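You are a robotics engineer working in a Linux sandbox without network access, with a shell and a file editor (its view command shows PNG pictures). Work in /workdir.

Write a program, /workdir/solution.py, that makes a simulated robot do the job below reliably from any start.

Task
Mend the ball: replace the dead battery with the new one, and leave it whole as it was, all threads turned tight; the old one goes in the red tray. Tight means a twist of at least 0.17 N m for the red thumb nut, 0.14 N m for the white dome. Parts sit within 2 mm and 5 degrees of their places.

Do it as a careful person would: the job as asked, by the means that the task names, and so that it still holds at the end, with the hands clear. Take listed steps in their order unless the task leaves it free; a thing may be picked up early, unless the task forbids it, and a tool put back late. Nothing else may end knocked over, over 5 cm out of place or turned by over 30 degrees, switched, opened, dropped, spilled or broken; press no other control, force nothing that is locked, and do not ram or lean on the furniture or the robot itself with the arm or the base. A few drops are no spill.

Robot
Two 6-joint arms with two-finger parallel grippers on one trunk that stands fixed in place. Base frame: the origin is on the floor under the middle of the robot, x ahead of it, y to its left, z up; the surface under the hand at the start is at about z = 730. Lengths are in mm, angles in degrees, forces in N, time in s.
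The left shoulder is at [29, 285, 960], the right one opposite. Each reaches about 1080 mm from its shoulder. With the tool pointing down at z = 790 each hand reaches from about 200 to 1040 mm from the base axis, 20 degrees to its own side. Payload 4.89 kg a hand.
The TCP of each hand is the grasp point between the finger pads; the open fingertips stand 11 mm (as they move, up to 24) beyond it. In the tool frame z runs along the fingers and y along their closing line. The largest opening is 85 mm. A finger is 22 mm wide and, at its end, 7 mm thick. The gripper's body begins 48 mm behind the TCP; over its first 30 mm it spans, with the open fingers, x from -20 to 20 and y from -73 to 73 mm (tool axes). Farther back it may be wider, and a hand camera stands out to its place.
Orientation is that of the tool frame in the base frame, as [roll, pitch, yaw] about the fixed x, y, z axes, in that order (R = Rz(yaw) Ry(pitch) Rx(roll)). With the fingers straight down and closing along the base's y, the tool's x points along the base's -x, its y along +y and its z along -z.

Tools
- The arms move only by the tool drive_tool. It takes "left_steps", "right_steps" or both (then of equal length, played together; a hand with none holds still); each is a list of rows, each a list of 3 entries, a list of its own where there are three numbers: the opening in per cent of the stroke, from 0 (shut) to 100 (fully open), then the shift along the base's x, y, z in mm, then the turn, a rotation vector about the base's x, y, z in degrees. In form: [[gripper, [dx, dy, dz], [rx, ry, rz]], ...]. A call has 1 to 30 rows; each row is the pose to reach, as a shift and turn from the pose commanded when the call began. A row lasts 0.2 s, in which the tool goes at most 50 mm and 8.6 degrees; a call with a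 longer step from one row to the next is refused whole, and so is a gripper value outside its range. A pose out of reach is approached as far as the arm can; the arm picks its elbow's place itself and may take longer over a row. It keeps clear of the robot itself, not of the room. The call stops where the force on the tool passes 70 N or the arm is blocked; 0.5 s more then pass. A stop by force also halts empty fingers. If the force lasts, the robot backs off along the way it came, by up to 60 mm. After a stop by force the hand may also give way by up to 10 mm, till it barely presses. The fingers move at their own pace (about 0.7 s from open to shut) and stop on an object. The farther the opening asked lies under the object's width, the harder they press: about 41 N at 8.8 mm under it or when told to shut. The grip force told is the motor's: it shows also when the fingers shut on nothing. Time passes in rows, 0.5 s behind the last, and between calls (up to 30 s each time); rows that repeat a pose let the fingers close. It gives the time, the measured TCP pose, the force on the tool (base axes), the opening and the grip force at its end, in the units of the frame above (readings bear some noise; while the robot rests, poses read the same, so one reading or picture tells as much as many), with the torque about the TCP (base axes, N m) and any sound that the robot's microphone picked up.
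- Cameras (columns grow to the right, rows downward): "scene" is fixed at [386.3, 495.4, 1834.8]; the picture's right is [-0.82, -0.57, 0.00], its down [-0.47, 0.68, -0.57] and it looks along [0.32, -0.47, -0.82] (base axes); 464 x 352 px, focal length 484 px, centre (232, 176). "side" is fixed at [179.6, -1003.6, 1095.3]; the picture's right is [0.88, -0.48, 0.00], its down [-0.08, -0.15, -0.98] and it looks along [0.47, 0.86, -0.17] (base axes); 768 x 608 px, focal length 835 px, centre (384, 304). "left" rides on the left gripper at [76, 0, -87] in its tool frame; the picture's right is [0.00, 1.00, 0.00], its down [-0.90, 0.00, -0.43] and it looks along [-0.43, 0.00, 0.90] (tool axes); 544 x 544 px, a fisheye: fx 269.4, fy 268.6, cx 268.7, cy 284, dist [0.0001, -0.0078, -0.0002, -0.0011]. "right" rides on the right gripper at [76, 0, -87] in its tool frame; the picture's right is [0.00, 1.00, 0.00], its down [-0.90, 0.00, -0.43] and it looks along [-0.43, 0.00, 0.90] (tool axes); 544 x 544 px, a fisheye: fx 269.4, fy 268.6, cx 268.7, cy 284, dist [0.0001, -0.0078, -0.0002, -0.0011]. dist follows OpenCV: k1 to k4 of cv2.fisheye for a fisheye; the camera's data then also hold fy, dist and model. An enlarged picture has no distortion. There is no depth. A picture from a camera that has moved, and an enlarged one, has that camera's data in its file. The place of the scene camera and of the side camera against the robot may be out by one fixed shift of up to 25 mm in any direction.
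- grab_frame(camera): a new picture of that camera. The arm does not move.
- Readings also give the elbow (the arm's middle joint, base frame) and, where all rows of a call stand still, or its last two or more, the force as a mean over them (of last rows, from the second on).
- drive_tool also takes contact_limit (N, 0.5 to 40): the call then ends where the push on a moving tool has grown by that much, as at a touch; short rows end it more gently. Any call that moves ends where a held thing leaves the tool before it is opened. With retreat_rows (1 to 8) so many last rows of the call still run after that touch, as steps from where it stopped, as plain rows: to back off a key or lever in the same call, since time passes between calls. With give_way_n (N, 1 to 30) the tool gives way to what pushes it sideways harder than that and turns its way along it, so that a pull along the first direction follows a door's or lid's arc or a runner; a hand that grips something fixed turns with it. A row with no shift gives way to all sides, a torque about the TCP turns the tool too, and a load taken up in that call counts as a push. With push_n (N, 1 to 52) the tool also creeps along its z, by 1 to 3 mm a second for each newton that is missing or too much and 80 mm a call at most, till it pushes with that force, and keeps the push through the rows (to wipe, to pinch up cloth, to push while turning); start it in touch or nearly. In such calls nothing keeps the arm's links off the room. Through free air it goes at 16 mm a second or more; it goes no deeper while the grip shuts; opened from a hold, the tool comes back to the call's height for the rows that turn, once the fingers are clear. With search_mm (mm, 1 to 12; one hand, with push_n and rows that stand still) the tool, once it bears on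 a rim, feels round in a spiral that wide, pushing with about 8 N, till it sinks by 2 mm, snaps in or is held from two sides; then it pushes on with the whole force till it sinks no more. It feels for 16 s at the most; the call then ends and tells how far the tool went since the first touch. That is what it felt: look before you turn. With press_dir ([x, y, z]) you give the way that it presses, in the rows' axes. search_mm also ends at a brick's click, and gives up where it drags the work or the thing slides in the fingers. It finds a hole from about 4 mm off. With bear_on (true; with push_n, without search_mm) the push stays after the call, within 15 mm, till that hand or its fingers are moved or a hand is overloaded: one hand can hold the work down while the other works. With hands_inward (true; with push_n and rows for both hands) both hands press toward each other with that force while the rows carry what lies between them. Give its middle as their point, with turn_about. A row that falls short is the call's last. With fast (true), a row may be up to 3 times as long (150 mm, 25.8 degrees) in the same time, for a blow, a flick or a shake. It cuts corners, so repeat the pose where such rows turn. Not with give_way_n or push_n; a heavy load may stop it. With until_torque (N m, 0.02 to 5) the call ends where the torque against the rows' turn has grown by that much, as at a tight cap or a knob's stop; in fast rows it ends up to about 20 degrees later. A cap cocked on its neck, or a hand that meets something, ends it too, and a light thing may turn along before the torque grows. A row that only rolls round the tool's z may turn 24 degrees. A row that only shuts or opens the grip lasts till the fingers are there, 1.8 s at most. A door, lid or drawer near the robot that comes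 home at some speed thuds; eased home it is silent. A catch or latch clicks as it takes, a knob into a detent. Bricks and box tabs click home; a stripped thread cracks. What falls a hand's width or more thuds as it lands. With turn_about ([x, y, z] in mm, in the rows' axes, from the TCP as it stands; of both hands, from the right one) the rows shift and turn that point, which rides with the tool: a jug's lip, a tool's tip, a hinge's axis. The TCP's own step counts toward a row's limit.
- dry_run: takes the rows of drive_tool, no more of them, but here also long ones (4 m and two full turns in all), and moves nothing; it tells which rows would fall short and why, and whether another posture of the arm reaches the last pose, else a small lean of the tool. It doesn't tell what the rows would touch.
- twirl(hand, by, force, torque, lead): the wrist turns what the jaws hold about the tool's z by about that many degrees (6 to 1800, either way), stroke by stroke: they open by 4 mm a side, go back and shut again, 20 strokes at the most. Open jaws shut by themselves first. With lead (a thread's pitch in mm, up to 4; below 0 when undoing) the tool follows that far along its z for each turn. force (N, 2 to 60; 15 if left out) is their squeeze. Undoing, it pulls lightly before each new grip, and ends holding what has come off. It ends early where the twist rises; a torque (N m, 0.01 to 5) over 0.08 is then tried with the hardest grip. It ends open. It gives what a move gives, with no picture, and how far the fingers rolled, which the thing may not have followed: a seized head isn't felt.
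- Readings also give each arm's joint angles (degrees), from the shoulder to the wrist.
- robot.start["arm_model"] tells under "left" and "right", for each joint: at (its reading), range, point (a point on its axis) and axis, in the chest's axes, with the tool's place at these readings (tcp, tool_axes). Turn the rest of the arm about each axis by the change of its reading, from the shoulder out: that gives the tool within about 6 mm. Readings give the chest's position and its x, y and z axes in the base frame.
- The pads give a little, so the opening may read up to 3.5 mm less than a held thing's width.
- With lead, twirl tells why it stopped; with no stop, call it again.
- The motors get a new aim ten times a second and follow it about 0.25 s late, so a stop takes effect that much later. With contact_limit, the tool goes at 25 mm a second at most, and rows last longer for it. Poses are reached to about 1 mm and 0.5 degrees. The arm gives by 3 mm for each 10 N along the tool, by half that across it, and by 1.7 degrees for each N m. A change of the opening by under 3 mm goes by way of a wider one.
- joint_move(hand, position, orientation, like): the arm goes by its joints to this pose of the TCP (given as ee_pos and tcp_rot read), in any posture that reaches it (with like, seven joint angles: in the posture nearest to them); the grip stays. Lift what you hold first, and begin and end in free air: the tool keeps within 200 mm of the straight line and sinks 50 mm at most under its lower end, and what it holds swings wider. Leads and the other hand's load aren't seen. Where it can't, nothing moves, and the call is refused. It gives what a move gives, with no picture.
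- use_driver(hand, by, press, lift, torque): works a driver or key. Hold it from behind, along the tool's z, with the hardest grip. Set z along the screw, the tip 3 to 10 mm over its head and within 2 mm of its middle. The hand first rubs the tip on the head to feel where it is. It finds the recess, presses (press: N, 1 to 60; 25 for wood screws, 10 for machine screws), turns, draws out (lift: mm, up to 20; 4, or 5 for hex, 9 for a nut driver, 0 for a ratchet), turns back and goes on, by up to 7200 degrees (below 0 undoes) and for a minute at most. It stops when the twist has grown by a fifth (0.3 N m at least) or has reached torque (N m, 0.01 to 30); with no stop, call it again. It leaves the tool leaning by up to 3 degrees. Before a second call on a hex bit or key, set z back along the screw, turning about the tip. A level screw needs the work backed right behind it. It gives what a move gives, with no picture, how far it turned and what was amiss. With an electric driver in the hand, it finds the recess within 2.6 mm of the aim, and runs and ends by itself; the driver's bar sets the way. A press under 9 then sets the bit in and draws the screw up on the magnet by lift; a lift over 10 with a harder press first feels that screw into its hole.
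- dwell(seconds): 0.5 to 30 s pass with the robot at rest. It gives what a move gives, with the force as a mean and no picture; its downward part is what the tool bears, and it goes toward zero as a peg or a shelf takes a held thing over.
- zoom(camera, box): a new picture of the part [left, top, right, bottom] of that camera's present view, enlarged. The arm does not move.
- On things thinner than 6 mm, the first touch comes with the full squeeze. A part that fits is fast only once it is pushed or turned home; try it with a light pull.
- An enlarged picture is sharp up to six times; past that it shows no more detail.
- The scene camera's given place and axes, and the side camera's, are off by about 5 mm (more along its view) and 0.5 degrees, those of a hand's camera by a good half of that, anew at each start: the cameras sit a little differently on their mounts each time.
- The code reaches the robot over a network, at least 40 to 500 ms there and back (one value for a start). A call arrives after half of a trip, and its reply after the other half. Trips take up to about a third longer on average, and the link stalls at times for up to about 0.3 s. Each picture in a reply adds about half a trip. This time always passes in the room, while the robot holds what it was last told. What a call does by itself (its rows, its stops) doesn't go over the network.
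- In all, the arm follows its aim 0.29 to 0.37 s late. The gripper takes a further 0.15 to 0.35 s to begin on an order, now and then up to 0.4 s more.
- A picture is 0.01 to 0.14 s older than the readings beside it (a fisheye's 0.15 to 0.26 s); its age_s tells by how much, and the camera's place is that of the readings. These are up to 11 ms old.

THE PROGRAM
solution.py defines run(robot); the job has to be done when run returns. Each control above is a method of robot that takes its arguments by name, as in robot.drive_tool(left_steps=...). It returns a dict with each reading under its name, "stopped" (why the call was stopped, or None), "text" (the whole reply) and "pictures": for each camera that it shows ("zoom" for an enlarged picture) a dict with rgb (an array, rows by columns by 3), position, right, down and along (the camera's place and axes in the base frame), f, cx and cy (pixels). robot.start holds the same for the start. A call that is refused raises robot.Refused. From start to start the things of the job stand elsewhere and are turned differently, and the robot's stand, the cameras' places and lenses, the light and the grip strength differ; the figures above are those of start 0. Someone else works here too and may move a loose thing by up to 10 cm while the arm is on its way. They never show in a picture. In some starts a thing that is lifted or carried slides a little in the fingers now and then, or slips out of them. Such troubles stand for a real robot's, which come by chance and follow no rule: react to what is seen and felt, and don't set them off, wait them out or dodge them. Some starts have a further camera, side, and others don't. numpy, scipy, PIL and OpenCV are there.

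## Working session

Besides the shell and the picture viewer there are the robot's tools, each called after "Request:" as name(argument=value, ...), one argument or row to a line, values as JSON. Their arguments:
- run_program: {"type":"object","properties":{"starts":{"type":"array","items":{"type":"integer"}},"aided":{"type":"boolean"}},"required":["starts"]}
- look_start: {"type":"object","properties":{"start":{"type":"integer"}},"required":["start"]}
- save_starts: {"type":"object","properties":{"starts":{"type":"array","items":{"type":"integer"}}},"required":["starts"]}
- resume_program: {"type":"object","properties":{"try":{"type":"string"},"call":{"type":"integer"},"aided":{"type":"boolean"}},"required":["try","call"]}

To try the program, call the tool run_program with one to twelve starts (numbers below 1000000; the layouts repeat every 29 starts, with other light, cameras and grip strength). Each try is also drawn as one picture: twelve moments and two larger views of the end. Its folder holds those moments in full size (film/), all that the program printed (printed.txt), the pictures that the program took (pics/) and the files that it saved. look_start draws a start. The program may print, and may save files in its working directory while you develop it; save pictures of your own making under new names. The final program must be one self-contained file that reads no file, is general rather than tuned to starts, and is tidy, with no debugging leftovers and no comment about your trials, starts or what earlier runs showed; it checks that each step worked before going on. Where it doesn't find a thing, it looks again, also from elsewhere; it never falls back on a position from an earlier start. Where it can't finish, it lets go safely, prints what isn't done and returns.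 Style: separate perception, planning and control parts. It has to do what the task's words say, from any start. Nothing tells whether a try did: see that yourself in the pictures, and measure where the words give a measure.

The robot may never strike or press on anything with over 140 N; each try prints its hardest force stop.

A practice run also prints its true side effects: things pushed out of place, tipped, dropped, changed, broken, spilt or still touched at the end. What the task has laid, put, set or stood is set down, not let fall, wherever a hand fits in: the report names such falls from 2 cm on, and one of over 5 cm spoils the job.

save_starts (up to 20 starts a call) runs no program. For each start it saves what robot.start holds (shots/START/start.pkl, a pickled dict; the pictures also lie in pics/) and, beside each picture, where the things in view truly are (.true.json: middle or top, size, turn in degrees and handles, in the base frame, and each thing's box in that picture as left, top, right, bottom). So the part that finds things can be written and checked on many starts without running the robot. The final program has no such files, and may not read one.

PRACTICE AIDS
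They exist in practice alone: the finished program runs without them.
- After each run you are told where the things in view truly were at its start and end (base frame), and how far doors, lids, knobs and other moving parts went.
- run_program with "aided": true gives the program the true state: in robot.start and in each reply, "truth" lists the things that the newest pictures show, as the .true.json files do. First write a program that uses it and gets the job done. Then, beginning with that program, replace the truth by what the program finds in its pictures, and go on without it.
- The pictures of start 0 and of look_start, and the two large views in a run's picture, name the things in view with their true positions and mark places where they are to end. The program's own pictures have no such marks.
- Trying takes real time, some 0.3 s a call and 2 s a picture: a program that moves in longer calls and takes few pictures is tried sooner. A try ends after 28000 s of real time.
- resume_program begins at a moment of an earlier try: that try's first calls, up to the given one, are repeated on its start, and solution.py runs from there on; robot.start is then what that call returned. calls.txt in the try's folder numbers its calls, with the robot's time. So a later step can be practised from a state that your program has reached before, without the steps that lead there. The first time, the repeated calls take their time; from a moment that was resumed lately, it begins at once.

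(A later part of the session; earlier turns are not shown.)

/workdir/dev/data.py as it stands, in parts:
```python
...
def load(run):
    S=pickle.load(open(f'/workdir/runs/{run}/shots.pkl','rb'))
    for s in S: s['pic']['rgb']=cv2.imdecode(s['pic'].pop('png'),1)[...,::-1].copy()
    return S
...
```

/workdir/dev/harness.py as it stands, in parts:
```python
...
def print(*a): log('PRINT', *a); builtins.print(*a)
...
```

Request:
run_program(
  starts=[200,201,202,203,204,205,206,207,208,209,210,211],
)

```text
start 200: the program ran to its end; ended at 1179 s after 370 calls; force stops 0; side effects: none; picture: runs/041_start200/film.png
truly, at the start (base frame, mm): new battery middle [712.0, 145.0, 744.0], turned -130.0 degrees; white dome middle [821.0, -10.0, 836.0], turned -90.0 degrees; ball scrap top [821.0, -190.0, 734.0], turned -90.0 degrees; blue plug middle [651.0, 369.0, 736.0], turned 90.0 degrees; blue blade fuse middle [610.0, -418.0, 749.0], turned 0.0 degrees; yellow plug middle [696.0, 359.0, 736.0], turned 90.0 degrees; grey terminal plug middle [662.0, -418.0, 748.0], turned -90.0 degrees; grey plug middle [741.0, 374.0, 736.0], turned -90.0 degrees
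truly, at the end (base frame, mm): new battery middle [793.0, -9.0, 805.0], turned -91.0 degrees; white dome middle [821.0, -10.0, 836.0], turned -91.0 degrees; dead battery middle [820.0, -190.0, 748.0], turned -90.0 degrees; ball scrap top [821.0, -190.0, 734.0], turned -90.0 degrees; blue blade fuse middle [610.0, -418.0, 749.0], turned 0.0 degrees; green terminal plug middle [608.0, -472.0, 748.0], turned -90.0 degrees; grey terminal plug middle [662.0, -418.0, 748.0], turned -90.0 degrees; round buzzer middle [664.0, -472.0, 749.0], turned -90.0 degrees; blue plug middle [651.0, 369.0, 736.0], turned 90.0 degrees; plug-in relay middle [718.0, -418.0, 752.0], turned 0.0 degrees; kitting plate middle [691.0, -445.0, 738.0], turned -90.0 degrees; red blade fuse middle [718.0, -472.0, 749.0], turned 0.0 degrees; yellow plug middle [696.0, 359.0, 736.0], turned 90.0 degrees; grey plug middle [741.0, 374.0, 736.0], turned -90.0 degrees; radio controller middle [773.0, -445.0, 747.0], turned -90.0 degrees; green plug middle [786.0, 363.0, 736.0], turned 90.0 degrees
The red thumb nut is turned tight with 0.45 N m.
The white dome is turned tight with 0.77 N m.
The ball is mended.

start 201: the program ran to its end; ended at 1311 s after 428 calls; force stops 0; side effects: none; picture: runs/041_start201/film.png
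truly, at the start (base frame, mm): new battery middle [734.0, 162.0, 744.0], turned 86.0 degrees; white dome middle [771.0, -10.0, 836.0], turned -90.0 degrees; ball scrap top [771.0, -190.0, 734.0], turned -90.0 degrees; yellow plug middle [646.0, 359.0, 736.0], turned 90.0 degrees; blue blade fuse middle [560.0, -418.0, 749.0], turned 0.0 degrees; grey terminal plug middle [613.0, -418.0, 748.0], turned -90.0 degrees; grey plug middle [691.0, 374.0, 736.0], turned -90.0 degrees; blue plug middle [601.0, 369.0, 736.0], turned 90.0 degrees; green plug middle [736.0, 363.0, 736.0], turned 90.0 degrees; plug-in relay middle [668.0, -418.0, 752.0], turned 0.0 degrees; green terminal plug middle [559.0, -472.0, 748.0], turned -90.0 degrees; round buzzer middle [614.0, -472.0, 749.0], turned -90.0 degrees; kitting plate middle [641.0, -445.0, 738.0], turned -90.0 degrees; red blade fuse middle [668.0, -472.0, 749.0], turned 0.0 degrees; radio controller middle [723.0, -445.0, 747.0], turned -90.0 degrees; red tray middle [771.0, -190.0, 744.0], turned -90.0 degrees
truly, at the end (base frame, mm): new battery middle [743.0, -9.0, 805.0], turned -91.0 degrees; white dome middle [771.0, -10.0, 836.0], turned -88.0 degrees; dead battery middle [771.0, -190.0, 748.0], turned -90.0 degrees; ball scrap top [771.0, -190.0, 734.0], turned -90.0 degrees; blue blade fuse middle [560.0, -418.0, 749.0], turned 0.0 degrees; green terminal plug middle [559.0, -472.0, 748.0], turned -90.0 degrees; grey terminal plug middle [613.0, -418.0, 748.0], turned -90.0 degrees; round buzzer middle [614.0, -472.0, 749.0], turned -90.0 degrees; blue plug middle [601.0, 369.0, 736.0], turned 90.0 degrees; plug-in relay middle [668.0, -418.0, 752.0], turned 0.0 degrees; red blade fuse middle [668.0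, -472.0, 749.0], turned 0.0 degrees; kitting plate middle [641.0, -445.0, 738.0], turned -90.0 degrees; yellow plug middle [646.0, 359.0, 736.0], turned 90.0 degrees; grey plug middle [691.0, 374.0, 736.0], turned -90.0 degrees; radio controller middle [723.0, -445.0, 747.0], turned -90.0 degrees; green plug middle [736.0, 363.0, 736.0], turned 90.0 degrees
The red thumb nut is turned tight with 0.46 N m.
The white dome is turned tight with 0.50 N m.
The ball is mended.

start 202: the program ran to its end; ended at 1218 s after 390 calls; force stops 0; side effects: none; picture: runs/041_start202/film.png
truly, at the start (base frame, mm): new battery middle [868.0, 274.0, 744.0], turned -151.0 degrees; white dome middle [821.0, 90.0, 836.0], turned -90.0 degrees; ball scrap top [821.0, -90.0, 734.0], turned -90.0 degrees; grey terminal plug middle [662.0, -318.0, 748.0], turned -90.0 degrees; plug-in relay middle [718.0, -318.0, 752.0], turned 0.0 degrees; blue blade fuse middle [610.0, -318.0, 749.0], turned 0.0 degrees; round buzzer middle [664.0, -372.0, 749.0], turned -90.0 degrees; green terminal plug middle [608.0, -372.0, 748.0], turned -90.0 degrees; red blade fuse middle [718.0, -372.0, 749.0], turned 0.0 degrees; kitting plate middle [691.0, -345.0, 738.0], turned -90.0 degrees; radio controller middle [773.0, -345.0, 747.0], turned -90.0 degrees; blue plug middle [651.0, 469.0, 736.0], turned 90.0 degrees; yellow plug middle [696.0, 459.0, 736.0], turned 90.0 degrees; red tray middle [821.0, -90.0, 744.0], turned -90.0 degrees; grey plug middle [741.0, 474.0, 736.0], turned -90.0 degrees; green plug middle [786.0, 463.0, 736.0], turned 90.0 degrees
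truly, at the end (base frame, mm): new battery middle [793.0, 91.0, 805.0], turned -91.0 degrees; electronics deck middle [821.0, 90.0, 828.0], turned -91.0 degrees; red thumb nut middle [821.0, 90.0, 842.0], turned -123.0 degrees; white dome middle [821.0, 90.0, 836.0], turned -88.0 degrees; dead battery middle [821.0, -90.0, 748.0], turned 90.0 degrees; ball scrap top [821.0, -90.0, 734.0], turned -90.0 degrees; green terminal plug middle [608.0, -372.0, 748.0], turned -90.0 degrees; blue blade fuse middle [610.0, -318.0, 749.0], turned 0.0 degrees; round buzzer middle [664.0, -372.0, 749.0], turned -90.0 degrees; blue plug middle [651.0, 469.0, 736.0], turned 90.0 degrees; grey terminal plug middle [662.0, -318.0, 748.0], turned -90.0 degrees; red blade fuse middle [718.0, -372.0, 749.0], turned 0.0 degrees; yellow plug middle [696.0, 459.0, 736.0], turned 90.0 degrees; kitting plate middle [691.0, -345.0, 738.0], turned -90.0 degrees; plug-in relay middle [718.0, -318.0, 752.0], turned 0.0 degrees; grey plug middle [741.0, 474.0, 736.0], turned -90.0 degrees
The red thumb nut is turned tight with 0.46 N m.
The white dome is turned tight with 0.64 N m.
The ball is mended.

start 203: the program ran to its end; ended at 1399 s after 429 calls; force stops 0; side effects: none; picture: runs/041_start203/film.png
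truly, at the start (base frame, mm): new battery middle [765.0, 148.0, 744.0], turned 143.0 degrees; white dome middle [821.0, -10.0, 836.0], turned -90.0 degrees; ball scrap top [821.0, -190.0, 734.0], turned -90.0 degrees; yellow plug middle [696.0, 359.0, 736.0], turned 90.0 degrees; blue plug middle [651.0, 369.0, 736.0], turned 90.0 degrees; grey plug middle [741.0, 374.0, 736.0], turned -90.0 degrees; green plug middle [786.0, 363.0, 736.0], turned 90.0 degrees; blue blade fuse middle [610.0, -418.0, 749.0], turned 0.0 degrees; grey terminal plug middle [662.0, -418.0, 748.0], turned -90.0 degrees; plug-in relay middle [718.0, -418.0, 752.0], turned 0.0 degrees; green terminal plug middle [608.0, -472.0, 748.0], turned -90.0 degrees; round buzzer middle [664.0, -472.0, 749.0], turned -90.0 degrees; kitting plate middle [691.0, -445.0, 738.0], turned -90.0 degrees; red blade fuse middle [718.0, -472.0, 749.0], turned 0.0 degrees; radio controller middle [773.0, -445.0, 747.0], turned -90.0 degrees; red tray middle [821.0, -190.0, 744.0], turned -90.0 degrees
truly, at the end (base frame, mm): new battery middle [793.0, -9.0, 805.0], turned -91.0 degrees; white dome middle [821.0, -10.0, 836.0], turned -91.0 degrees; dead battery middle [821.0, -190.0, 748.0], turned -90.0 degrees; ball scrap top [821.0, -190.0, 734.0], turned -90.0 degrees; blue blade fuse middle [610.0, -418.0, 749.0], turned 0.0 degrees; green terminal plug middle [608.0, -472.0, 748.0], turned -90.0 degrees; grey terminal plug middle [662.0, -418.0, 748.0], turned -90.0 degrees; round buzzer middle [664.0, -472.0, 749.0], turned -90.0 degrees; blue plug middle [651.0, 369.0, 736.0], turned 90.0 degrees; plug-in relay middle [718.0, -418.0, 752.0], turned 0.0 degrees; kitting plate middle [691.0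, -445.0, 738.0], turned -90.0 degrees; yellow plug middle [696.0, 359.0, 736.0], turned 90.0 degrees; red blade fuse middle [718.0, -472.0, 749.0], turned 0.0 degrees; grey plug middle [741.0, 374.0, 736.0], turned -90.0 degrees; radio controller middle [773.0, -445.0, 747.0], turned -90.0 degrees; green plug middle [786.0, 363.0, 736.0], turned 90.0 degrees
The red thumb nut is turned tight with 0.38 N m.
The white dome is turned tight with 0.48 N m.
The ball is mended.

start 204: the program ran to its end; ended at 1303 s after 432 calls; force stops 0; side effects: none; picture: runs/041_start204/film.png
truly, at the start (base frame, mm): new battery middle [696.0, 229.0, 744.0], turned 46.0 degrees; white dome middle [771.0, 40.0, 836.0], turned -90.0 degrees; ball scrap top [771.0, -140.0, 734.0], turned -90.0 degrees; grey terminal plug middle [612.0, -368.0, 748.0], turned -90.0 degrees; blue blade fuse middle [560.0, -368.0, 749.0], turned 0.0 degrees; plug-in relay middle [668.0, -368.0, 752.0], turned 0.0 degrees; round buzzer middle [614.0, -422.0, 749.0], turned -90.0 degrees; green terminal plug middle [558.0, -422.0, 748.0], turned -90.0 degrees; kitting plate middle [641.0, -395.0, 738.0], turned -90.0 degrees; red blade fuse middle [668.0, -422.0, 749.0], turned 0.0 degrees; radio controller middle [723.0, -395.0, 747.0], turned -90.0 degrees; red tray middle [771.0, -140.0, 744.0], turned -90.0 degrees; blue plug middle [601.0, 419.0, 736.0], turned 90.0 degrees; yellow plug middle [646.0, 409.0, 736.0], turned 90.0 degrees; ball robot middle [771.0, 40.0, 790.0], turned -90.0 degrees; grey plug middle [691.0, 424.0, 736.0], turned -90.0 degrees
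truly, at the end (base frame, mm): new battery middle [743.0, 40.0, 805.0], turned -91.0 degrees; electronics deck middle [771.0, 39.0, 828.0], turned -92.0 degrees; red thumb nut middle [771.0, 40.0, 842.0], turned -142.0 degrees; white dome middle [771.0, 40.0, 836.0], turned -90.0 degrees; dead battery middle [772.0, -140.0, 748.0], turned 90.0 degrees; ball scrap top [771.0, -140.0, 734.0], turned -90.0 degrees; green terminal plug middle [558.0, -422.0, 748.0], turned -90.0 degrees; blue blade fuse middle [560.0, -368.0, 749.0], turned 0.0 degrees; round buzzer middle [614.0, -422.0, 749.0], turned -90.0 degrees; grey terminal plug middle [612.0, -368.0, 748.0], turned -90.0 degrees; blue plug middle [601.0, 419.0, 736.0], turned 90.0 degrees; red blade fuse middle [668.0, -422.0, 749.0], turned 0.0 degrees; plug-in relay middle [668.0, -368.0, 752.0], turned 0.0 degrees; yellow plug middle [646.0, 409.0, 736.0], turned 90.0 degrees; kitting plate middle [641.0, -395.0, 738.0], turned -90.0 degrees; grey plug middle [691.0, 424.0, 736.0], turned -90.0 degrees
The red thumb nut is turned tight with 0.43 N m.
The white dome is turned tight with 0.35 N m.
The ball is mended.

start 205: the program ran to its end; ended at 1442 s after 442 calls; force stops 0; side effects: none; picture: runs/041_start205/film.png
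truly, at the start (base frame, mm): new battery middle [794.0, 203.0, 744.0], turned -165.0 degrees; white dome middle [821.0, -10.0, 836.0], turned -90.0 degrees; ball scrap top [821.0, -190.0, 734.0], turned -90.0 degrees; blue blade fuse middle [610.0, -418.0, 749.0], turned 0.0 degrees; grey terminal plug middle [662.0, -418.0, 748.0], turned -90.0 degrees; blue plug middle [651.0, 369.0, 736.0], turned 90.0 degrees; plug-in relay middle [718.0, -418.0, 752.0], turned 0.0 degrees; green terminal plug middle [608.0, -472.0, 748.0], turned -90.0 degrees; yellow plug middle [696.0, 359.0, 736.0], turned 90.0 degrees; red tray middle [821.0, -190.0, 744.0], turned -90.0 degrees; round buzzer middle [664.0, -472.0, 749.0], turned -90.0 degrees
truly, at the end (base frame, mm): new battery middle [793.0, -10.0, 805.0], turned -91.0 degrees; white dome middle [821.0, -10.0, 836.0], turned -75.0 degrees; dead battery middle [821.0, -190.0, 748.0], turned -90.0 degrees; ball scrap top [821.0, -190.0, 734.0], turned -90.0 degrees; blue blade fuse middle [610.0, -418.0, 749.0], turned 0.0 degrees; green terminal plug middle [608.0, -472.0, 748.0], turned -90.0 degrees; grey terminal plug middle [662.0, -418.0, 748.0], turned -90.0 degrees; round buzzer middle [664.0, -472.0, 749.0], turned -90.0 degrees; blue plug middle [651.0, 369.0, 736.0], turned 90.0 degrees; plug-in relay middle [718.0, -418.0, 752.0], turned 0.0 degrees; kitting plate middle [691.0, -445.0, 738.0], turned -90.0 degrees; yellow plug middle [696.0, 359.0, 736.0], turned 90.0 degrees; red blade fuse middle [718.0, -472.0, 749.0], turned 0.0 degrees; grey plug middle [741.0, 374.0, 736.0], turned -90.0 degrees; radio controller middle [773.0, -445.0, 747.0], turned -90.0 degrees; green plug middle [786.0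, 363.0, 736.0], turned 90.0 degrees
The red thumb nut is turned tight with 0.40 N m.
The white dome is turned tight with 0.62 N m.
The ball is mended.

start 206: the program ran to its end; ended at 1132 s after 346 calls; force stops 0; side effects: none; picture: runs/041_start206/film.png
truly, at the start (base frame, mm): new battery middle [779.0, 314.0, 744.0], turned 168.0 degrees; white dome middle [821.0, 90.0, 836.0], turned -90.0 degrees; ball scrap top [821.0, -90.0, 734.0], turned -90.0 degrees; blue plug middle [651.0, 469.0, 736.0], turned 90.0 degrees; blue blade fuse middle [610.0, -318.0, 749.0], turned 0.0 degrees; yellow plug middle [696.0, 459.0, 736.0], turned 90.0 degrees; grey terminal plug middle [662.0, -318.0, 748.0], turned -90.0 degrees; green terminal plug middle [608.0, -372.0, 748.0], turned -90.0 degrees; grey plug middle [741.0, 474.0, 736.0], turned -90.0 degrees; plug-in relay middle [718.0, -318.0, 752.0], turned 0.0 degrees; round buzzer middle [664.0, -372.0, 749.0], turned -90.0 degrees; kitting plate middle [691.0, -345.0, 738.0], turned -90.0 degrees; green plug middle [786.0, 463.0, 736.0], turned 90.0 degrees; red blade fuse middle [718.0, -372.0, 749.0], turned 0.0 degrees
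truly, at the end (base frame, mm): new battery middle [793.0, 91.0, 805.0], turned -91.0 degrees; electronics deck middle [821.0, 90.0, 828.0], turned -91.0 degrees; red thumb nut middle [821.0, 90.0, 842.0], turned -142.0 degrees; white dome middle [821.0, 90.0, 836.0], turned -97.0 degrees; dead battery middle [821.0, -90.0, 748.0], turned 90.0 degrees; ball scrap top [821.0, -90.0, 734.0], turned -90.0 degrees; green terminal plug middle [608.0, -372.0, 748.0], turned -90.0 degrees; blue blade fuse middle [610.0, -318.0, 749.0], turned 0.0 degrees; round buzzer middle [664.0, -372.0, 749.0], turned -90.0 degrees; blue plug middle [651.0, 469.0, 736.0], turned 90.0 degrees; grey terminal plug middle [662.0, -318.0, 748.0], turned -90.0 degrees; red blade fuse middle [718.0, -372.0, 749.0], turned 0.0 degrees; yellow plug middle [696.0, 459.0, 736.0], turned 90.0 degrees; kitting plate middle [691.0, -345.0, 738.0], turned -90.0 degrees; plug-in relay middle [718.0, -318.0, 752.0], turned 0.0 degrees; grey plug middle [741.0, 474.0, 736.0], turned -90.0 degrees
The red thumb nut is turned tight with 0.44 N m.
The white dome is turned tight with 0.55 N m.
The ball is mended.

start 207: the program ran to its end; ended at 1417 s after 481 calls; force stops 0; side effects: none; picture: runs/041_start207/film.png
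truly, at the start (base frame, mm): new battery middle [852.0, 115.0, 744.0], turned -43.0 degrees; white dome middle [871.0, -60.0, 836.0], turned -90.0 degrees; ball scrap top [871.0, -240.0, 734.0], turned -90.0 degrees; blue plug middle [701.0, 319.0, 736.0], turned 90.0 degrees; yellow plug middle [746.0, 309.0, 736.0], turned 90.0 degrees; grey plug middle [791.0, 324.0, 736.0], turned -90.0 degrees; green plug middle [836.0, 313.0, 736.0], turned 90.0 degrees; blue blade fuse middle [660.0, -468.0, 749.0], turned 0.0 degrees
truly, at the end (base frame, mm): new battery middle [843.0, -60.0, 805.0], turned -91.0 degrees; electronics deck middle [871.0, -60.0, 828.0], turned -91.0 degrees; red thumb nut middle [871.0, -60.0, 842.0], turned -110.0 degrees; white dome middle [871.0, -60.0, 836.0], turned -92.0 degrees; dead battery middle [871.0, -241.0, 742.0], turned 89.0 degrees; ball scrap top [871.0, -240.0, 734.0], turned -90.0 degrees; blue blade fuse middle [660.0, -468.0, 749.0], turned 0.0 degrees; green terminal plug middle [658.0, -522.0, 748.0], turned -90.0 degrees; grey terminal plug middle [712.0, -468.0, 748.0], turned -90.0 degrees; round buzzer middle [714.0, -522.0, 749.0], turned -90.0 degrees; blue plug middle [701.0, 319.0, 736.0], turned 90.0 degrees; plug-in relay middle [768.0, -468.0, 752.0], turned 0.0 degrees; kitting plate middle [741.0, -495.0, 738.0], turned -90.0 degrees; yellow plug middle [746.0, 309.0, 736.0], turned 90.0 degrees; red blade fuse middle [768.0, -522.0, 749.0], turned 0.0 degrees; grey plug middle [791.0, 324.0, 736.0], turned -90.0 degrees
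Trying again: the dead battery slipped out.
The red thumb nut is turned tight with 0.41 N m.
The white dome is turned tight with 0.53 N m.
The ball is mended.

start 208: the program ran to its end; ended at 1220 s after 383 calls; force stops 0; side effects: none; picture: runs/041_start208/film.png
truly, at the start (base frame, mm): new battery middle [766.0, 313.0, 744.0], turned -4.0 degrees; white dome middle [771.0, 90.0, 836.0], turned -90.0 degrees; ball scrap top [771.0, -90.0, 734.0], turned -90.0 degrees; blue blade fuse middle [560.0, -318.0, 749.0], turned 0.0 degrees; grey terminal plug middle [612.0, -318.0, 748.0], turned -90.0 degrees; blue plug middle [601.0, 469.0, 736.0], turned 90.0 degrees; yellow plug middle [646.0, 459.0, 736.0], turned 90.0 degrees; plug-in relay middle [668.0, -318.0, 752.0], turned 0.0 degrees; green terminal plug middle [558.0, -372.0, 748.0], turned -90.0 degrees; round buzzer middle [614.0, -372.0, 749.0], turned -90.0 degrees; grey plug middle [691.0, 474.0, 736.0], turned -90.0 degrees; kitting plate middle [641.0, -345.0, 738.0], turned -90.0 degrees; red blade fuse middle [668.0, -372.0, 749.0], turned 0.0 degrees; green plug middle [736.0, 463.0, 736.0], turned 90.0 degrees; ball robot middle [771.0, 90.0, 790.0], turned -90.0 degrees; radio controller middle [723.0, -345.0, 747.0], turned -90.0 degrees
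truly, at the end (base frame, mm): new battery middle [743.0, 91.0, 805.0], turned -91.0 degrees; electronics deck middle [771.0, 90.0, 828.0], turned -92.0 degrees; red thumb nut middle [771.0, 90.0, 842.0], turned -119.0 degrees; white dome middle [771.0, 90.0, 836.0], turned -93.0 degrees; dead battery middle [771.0, -90.0, 748.0], turned 90.0 degrees; ball scrap top [771.0, -90.0, 734.0], turned -90.0 degrees; green terminal plug middle [558.0, -372.0, 748.0], turned -90.0 degrees; blue blade fuse middle [560.0, -318.0, 749.0], turned 0.0 degrees; round buzzer middle [614.0, -372.0, 749.0], turned -90.0 degrees; blue plug middle [601.0, 469.0, 736.0], turned 90.0 degrees; grey terminal plug middle [612.0, -318.0, 748.0], turned -90.0 degrees; red blade fuse middle [668.0, -372.0, 749.0], turned 0.0 degrees; yellow plug middle [646.0, 459.0, 736.0], turned 90.0 degrees; plug-in relay middle [668.0, -318.0, 752.0], turned 0.0 degrees; kitting plate middle [641.0, -345.0, 738.0], turned -90.0 degrees; grey plug middle [691.0, 474.0, 736.0], turned -90.0 degrees
Trying again: the new battery isn't where it was.
The red thumb nut is turned tight with 0.46 N m.
The white dome is turned tight with 0.55 N m.
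The ball is mended.

start 209: the program ran to its end; ended at 1467 s after 439 calls; force stops 0; side effects: none; picture: runs/041_start209/film.png
truly, at the start (base frame, mm): new battery middle [734.0, 239.0, 744.0], turned -112.0 degrees; white dome middle [821.0, 40.0, 836.0], turned -90.0 degrees; ball scrap top [821.0, -140.0, 734.0], turned -90.0 degrees; red tray middle [821.0, -140.0, 744.0], turned -90.0 degrees; plug-in relay middle [718.0, -368.0, 752.0], turned 0.0 degrees; grey terminal plug middle [662.0, -368.0, 748.0], turned -90.0 degrees; blue blade fuse middle [610.0, -368.0, 749.0], turned 0.0 degrees; radio controller middle [773.0, -395.0, 747.0], turned -90.0 degrees; kitting plate middle [691.0, -395.0, 738.0], turned -90.0 degrees; ball robot middle [821.0, 40.0, 790.0], turned -90.0 degrees; red blade fuse middle [718.0, -422.0, 749.0], turned 0.0 degrees; round buzzer middle [664.0, -422.0, 749.0], turned -90.0 degrees; green terminal plug middle [608.0, -422.0, 748.0], turned -90.0 degrees; blue plug middle [651.0, 419.0, 736.0], turned 90.0 degrees; yellow plug middle [696.0, 409.0, 736.0], turned 90.0 degrees; grey plug middle [741.0, 424.0, 736.0], turned -90.0 degrees
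truly, at the end (base frame, mm): new battery middle [793.0, 40.0, 805.0], turned -91.0 degrees; electronics deck middle [821.0, 40.0, 828.0], turned -91.0 degrees; red thumb nut middle [821.0, 40.0, 842.0], turned -170.0 degrees; white dome middle [821.0, 40.0, 836.0], turned -93.0 degrees; dead battery middle [820.0, -140.0, 748.0], turned -89.0 degrees; ball scrap top [821.0, -140.0, 734.0], turned -90.0 degrees; green terminal plug middle [608.0, -422.0, 748.0], turned -90.0 degrees; blue blade fuse middle [610.0, -368.0, 749.0], turned 0.0 degrees; round buzzer middle [664.0, -422.0, 749.0], turned -90.0 degrees; grey terminal plug middle [662.0, -368.0, 748.0], turned -90.0 degrees; blue plug middle [651.0, 419.0, 736.0], turned 90.0 degrees; red blade fuse middle [718.0, -422.0, 749.0], turned 0.0 degrees; yellow plug middle [696.0, 409.0, 736.0], turned 90.0 degrees; plug-in relay middle [718.0, -368.0, 752.0], turned 0.0 degrees; kitting plate middle [691.0, -395.0, 738.0], turned -90.0 degrees; grey plug middle [741.0, 424.0, 736.0], turned -90.0 degrees
The red thumb nut is turned tight with 0.47 N m.
The white dome is turned tight with 0.43 N m.
The ball is mended.

start 210: the program ran to its end; ended at 46 s after 22 calls; force stops 0; side effects: none; picture: runs/041_start210/film.png
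truly, at the start (base frame, mm): new battery middle [688.0, 0.0, 744.0], turned 123.0 degrees; white dome middle [821.0, -60.0, 836.0], turned -90.0 degrees; ball scrap top [821.0, -240.0, 734.0], turned -90.0 degrees; plug-in relay middle [718.0, -468.0, 752.0], turned 0.0 degrees; grey terminal plug middle [663.0, -468.0, 748.0], turned -90.0 degrees; red tray middle [821.0, -240.0, 744.0], turned -90.0 degrees; blue blade fuse middle [610.0, -468.0, 749.0], turned 0.0 degrees; radio controller middle [773.0, -495.0, 747.0], turned -90.0 degrees; kitting plate middle [691.0, -495.0, 738.0], turned -90.0 degrees; red blade fuse middle [718.0, -522.0, 749.0], turned 0.0 degrees; round buzzer middle [664.0, -522.0, 749.0], turned -90.0 degrees; green terminal plug middle [609.0, -522.0, 748.0], turned -90.0 degrees; ball robot middle [821.0, -60.0, 790.0], turned -90.0 degrees; blue plug middle [651.0, 319.0, 736.0], turned 90.0 degrees; yellow plug middle [696.0, 309.0, 736.0], turned 90.0 degrees; ball robot leaflet middle [1005.0, -118.0, 863.0], turned -92.0 degrees
truly, at the end (base frame, mm): new battery middle [688.0, 0.0, 744.0], turned 123.0 degrees; white dome middle [821.0, -60.0, 836.0], turned -90.0 degrees; ball scrap top [821.0, -240.0, 734.0], turned -90.0 degrees; blue blade fuse middle [610.0, -468.0, 749.0], turned 0.0 degrees; green terminal plug middle [609.0, -522.0, 748.0], turned -90.0 degrees; grey terminal plug middle [663.0, -468.0, 748.0], turned -90.0 degrees; round buzzer middle [664.0, -522.0, 749.0], turned -90.0 degrees; blue plug middle [651.0, 319.0, 736.0], turned 90.0 degrees; plug-in relay middle [718.0, -468.0, 752.0], turned 0.0 degrees; kitting plate middle [691.0, -495.0, 738.0], turned -90.0 degrees; red blade fuse middle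 [718.0, -522.0, 749.0], turned 0.0 degrees; yellow plug middle [696.0, 309.0, 736.0], turned 90.0 degrees; grey plug middle [741.0, 324.0, 736.0], turned -90.0 degrees; radio controller middle [773.0, -495.0, 747.0], turned -90.0 degrees; green plug middle [786.0, 313.0, 736.0], turned 90.0 degrees
Stopped: the dome's knob can't be made out.
Not done: take off the white dome, take off the red thumb nut, take off the deck, put the dead battery in the tray, fit the new battery, fit the deck, fit the red thumb nut, fit the white dome, see that the dead battery lies in the tray.

start 211: the program ran to its end; ended at 1313 s after 431 calls; force stops 0; side effects: none; picture: runs/041_start211/film.png
truly, at the start (base frame, mm): new battery middle [636.0, 34.0, 744.0], turned 5.0 degrees; white dome middle [771.0, -10.0, 836.0], turned -90.0 degrees; ball scrap top [771.0, -190.0, 734.0], turned -90.0 degrees; blue blade fuse middle [560.0, -418.0, 749.0], turned 0.0 degrees; grey terminal plug middle [613.0, -418.0, 748.0], turned -90.0 degrees; plug-in relay middle [668.0, -418.0, 752.0], turned 0.0 degrees; round buzzer middle [614.0, -472.0, 749.0], turned -90.0 degrees; green terminal plug middle [559.0, -472.0, 748.0], turned -90.0 degrees; red blade fuse middle [668.0, -472.0, 749.0], turned 0.0 degrees; kitting plate middle [641.0, -445.0, 738.0], turned -90.0 degrees; radio controller middle [723.0, -445.0, 747.0], turned -90.0 degrees; blue plug middle [601.0, 369.0, 736.0], turned 90.0 degrees; yellow plug middle [646.0, 359.0, 736.0], turned 90.0 degrees; red tray middle [771.0, -190.0, 744.0], turned -90.0 degrees; grey plug middle [691.0, 374.0, 736.0], turned -90.0 degrees
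truly, at the end (base frame, mm): new battery middle [743.0, -9.0, 805.0], turned -91.0 degrees; white dome middle [771.0, -9.0, 836.0], turned -87.0 degrees; dead battery middle [771.0, -190.0, 748.0], turned -90.0 degrees; ball scrap top [771.0, -190.0, 734.0], turned -90.0 degrees; blue blade fuse middle [560.0, -418.0, 749.0], turned 0.0 degrees; green terminal plug middle [559.0, -472.0, 748.0], turned -90.0 degrees; grey terminal plug middle [613.0, -418.0, 748.0], turned -90.0 degrees; round buzzer middle [614.0, -472.0, 749.0], turned -90.0 degrees; blue plug middle [601.0, 369.0, 736.0], turned 90.0 degrees; plug-in relay middle [668.0, -418.0, 752.0], turned 0.0 degrees; red blade fuse middle [668.0, -472.0, 749.0], turned 0.0 degrees; yellow plug middle [646.0, 359.0, 736.0], turned 90.0 degrees; kitting plate middle [641.0, -445.0, 738.0], turned -90.0 degrees; grey plug middle [691.0, 374.0, 736.0], turned -90.0 degrees; radio controller middle [723.0, -445.0, 747.0], turned -90.0 degrees; green plug middle [736.0, 363.0, 736.0], turned 90.0 degrees
Trying again: the red thumb nut slipped out.
Trying again: stopped in row 1 (right hand): the held thing left the tool; the commanded pose is now the measured one.
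The red thumb nut is turned tight with 0.41 N m.
The white dome is turned tight with 0.58 N m.
The ball is mended.
```

```bash
cd /workdir; cat runs/041_start210/calls.txt | cut -c1-200; ls runs/041_start210/pics
```

```text
1 2.1 s drive_tool
2 2.3 s grab_frame
3 2.7 s grab_frame
4 5.2 s drive_tool
5 5.5 s grab_frame
6 5.9 s grab_frame
7 9.4 s drive_tool
8 12.5 s drive_tool
9 18.7 s drive_tool
10 18.9 s zoom
11 19.3 s grab_frame
12 23.1 s drive_tool
13 23.4 s zoom
14 27.3 s drive_tool
15 27.5 s zoom
16 31.5 s drive_tool
17 31.7 s zoom
18 35.4 s drive_tool
19 35.6 s zoom
20 36.2 s grab_frame
21 43.3 s drive_tool
22 45.7 s drive_tool
000_left.json
000_left.png
000_right.json
000_right.png
000_scene.json
000_scene.png
000_side.json
000_side.png
002_left.json
002_left.png
003_left.json
003_left.png
006_right.json
006_right.png
007_right.json
007_right.png
013_zoom.json
013_zoom.png
014_left.json
014_left.png
016_zoom.json
016_zoom.png
019_zoom.json
019_zoom.png
021_zoom.json
021_zoom.png
024_zoom.json
024_zoom.png
025_left.json
025_left.png
```

View /workdir/runs/041_start210/film.png

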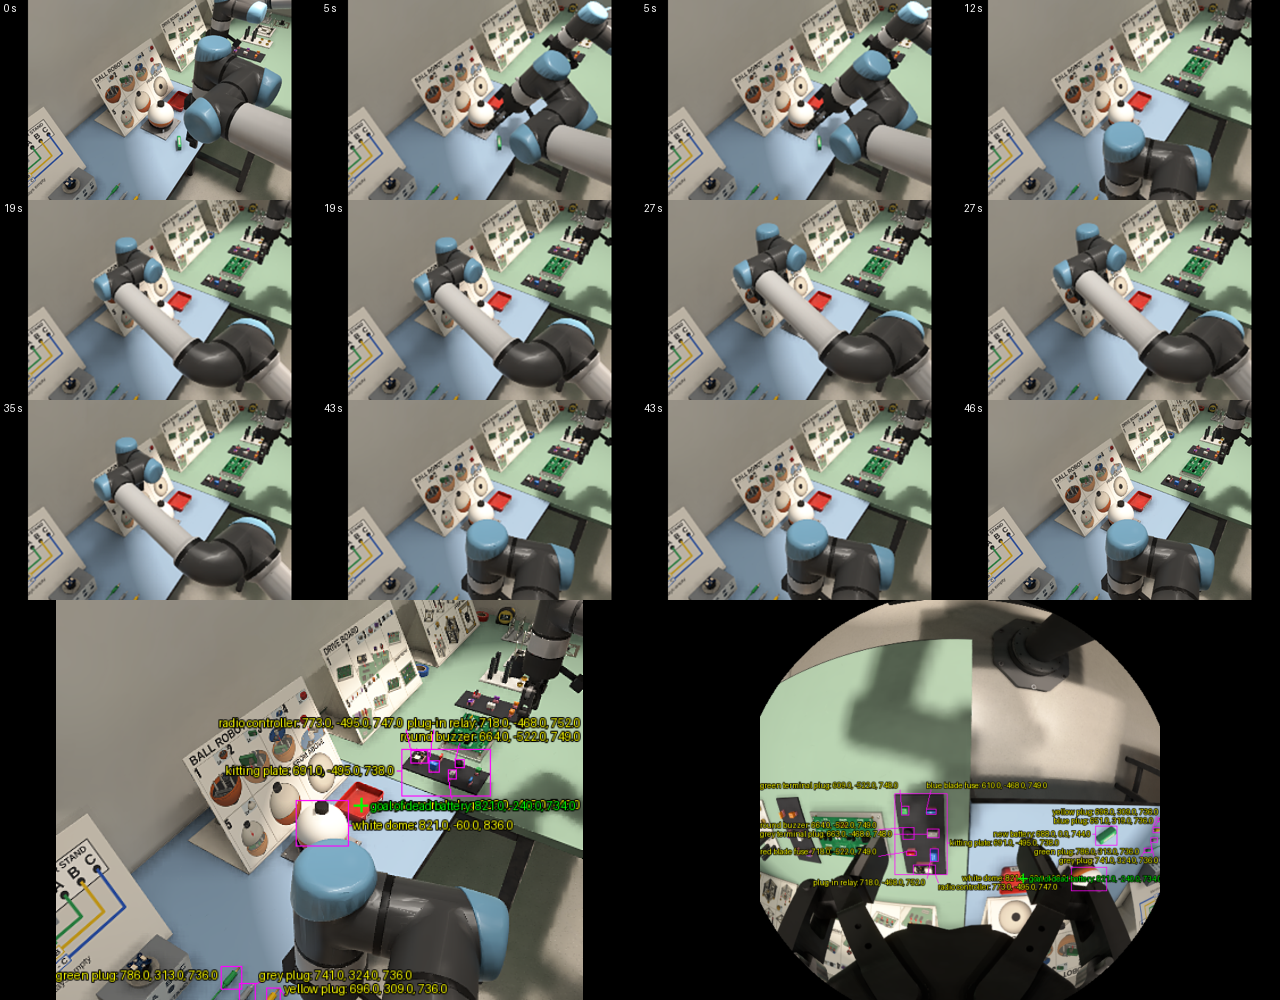

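```bash
cd /workdir/runs/041_start210/pics; mkdir -p /tmp/v; python -c "
from PIL import Image
import json
ims=[Image.open(f).convert('RGB').resize((544,544)) for f in ['003_left.png','007_right.png','013_zoom.png','019_zoom.png']]
o=Image.new('RGB',(1088,1088))
for i,m in enumerate(ims): o.paste(m,(i%2*544,i//2*544))
o.save('/tmp/v/o.png')
for f in ['003_left','007_right','013_zoom','019_zoom']: print(json.load(open(f+'.json')))
"
```

```text
{'position': [509.8, 168.5, 1117.5], 'right': [-0.0011, 1.0, 0.0017], 'down': [0.5694, -0.0007, 0.8221], 'along': [0.8221, 0.0019, -0.5694], 'f': 269.4, 'cx': 268.7, 'cy': 284.0, 'fy': 268.6, 'dist': [0.0001, -0.0078, -0.0002, -0.0011], 'model': 'fisheye', 'age_s': 0.195}
{'position': [510.1, -169.3, 1116.4], 'right': [0.0011, 1.0, -0.003], 'down': [0.566, 0.0019, 0.8244], 'along': [0.8244, -0.0026, -0.566], 'f': 269.4, 'cx': 268.7, 'cy': 284.0, 'fy': 268.6, 'dist': [0.0001, -0.0078, -0.0002, -0.0011], 'model': 'fisheye', 'age_s': 0.223}
{'position': [896.2, -11.4, 1003.6], 'right': [-0.9869, -0.1608, 0.003], 'down': [-0.1439, 0.8907, 0.4312], 'along': [-0.072, 0.4251, -0.9023], 'f': 271.9, 'cx': 583.1, 'cy': 583.1, 'age_s': 0.21}
{'position': [793.5, 92.6, 1063.2], 'right': [0.2716, 0.9624, -0.0014], 'down': [0.8674, -0.2441, 0.4338], 'along': [0.4171, -0.119, -0.9011], 'f': 1282.9, 'cx': 376.8, 'cy': -332.8, 'age_s': 0.198}
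```

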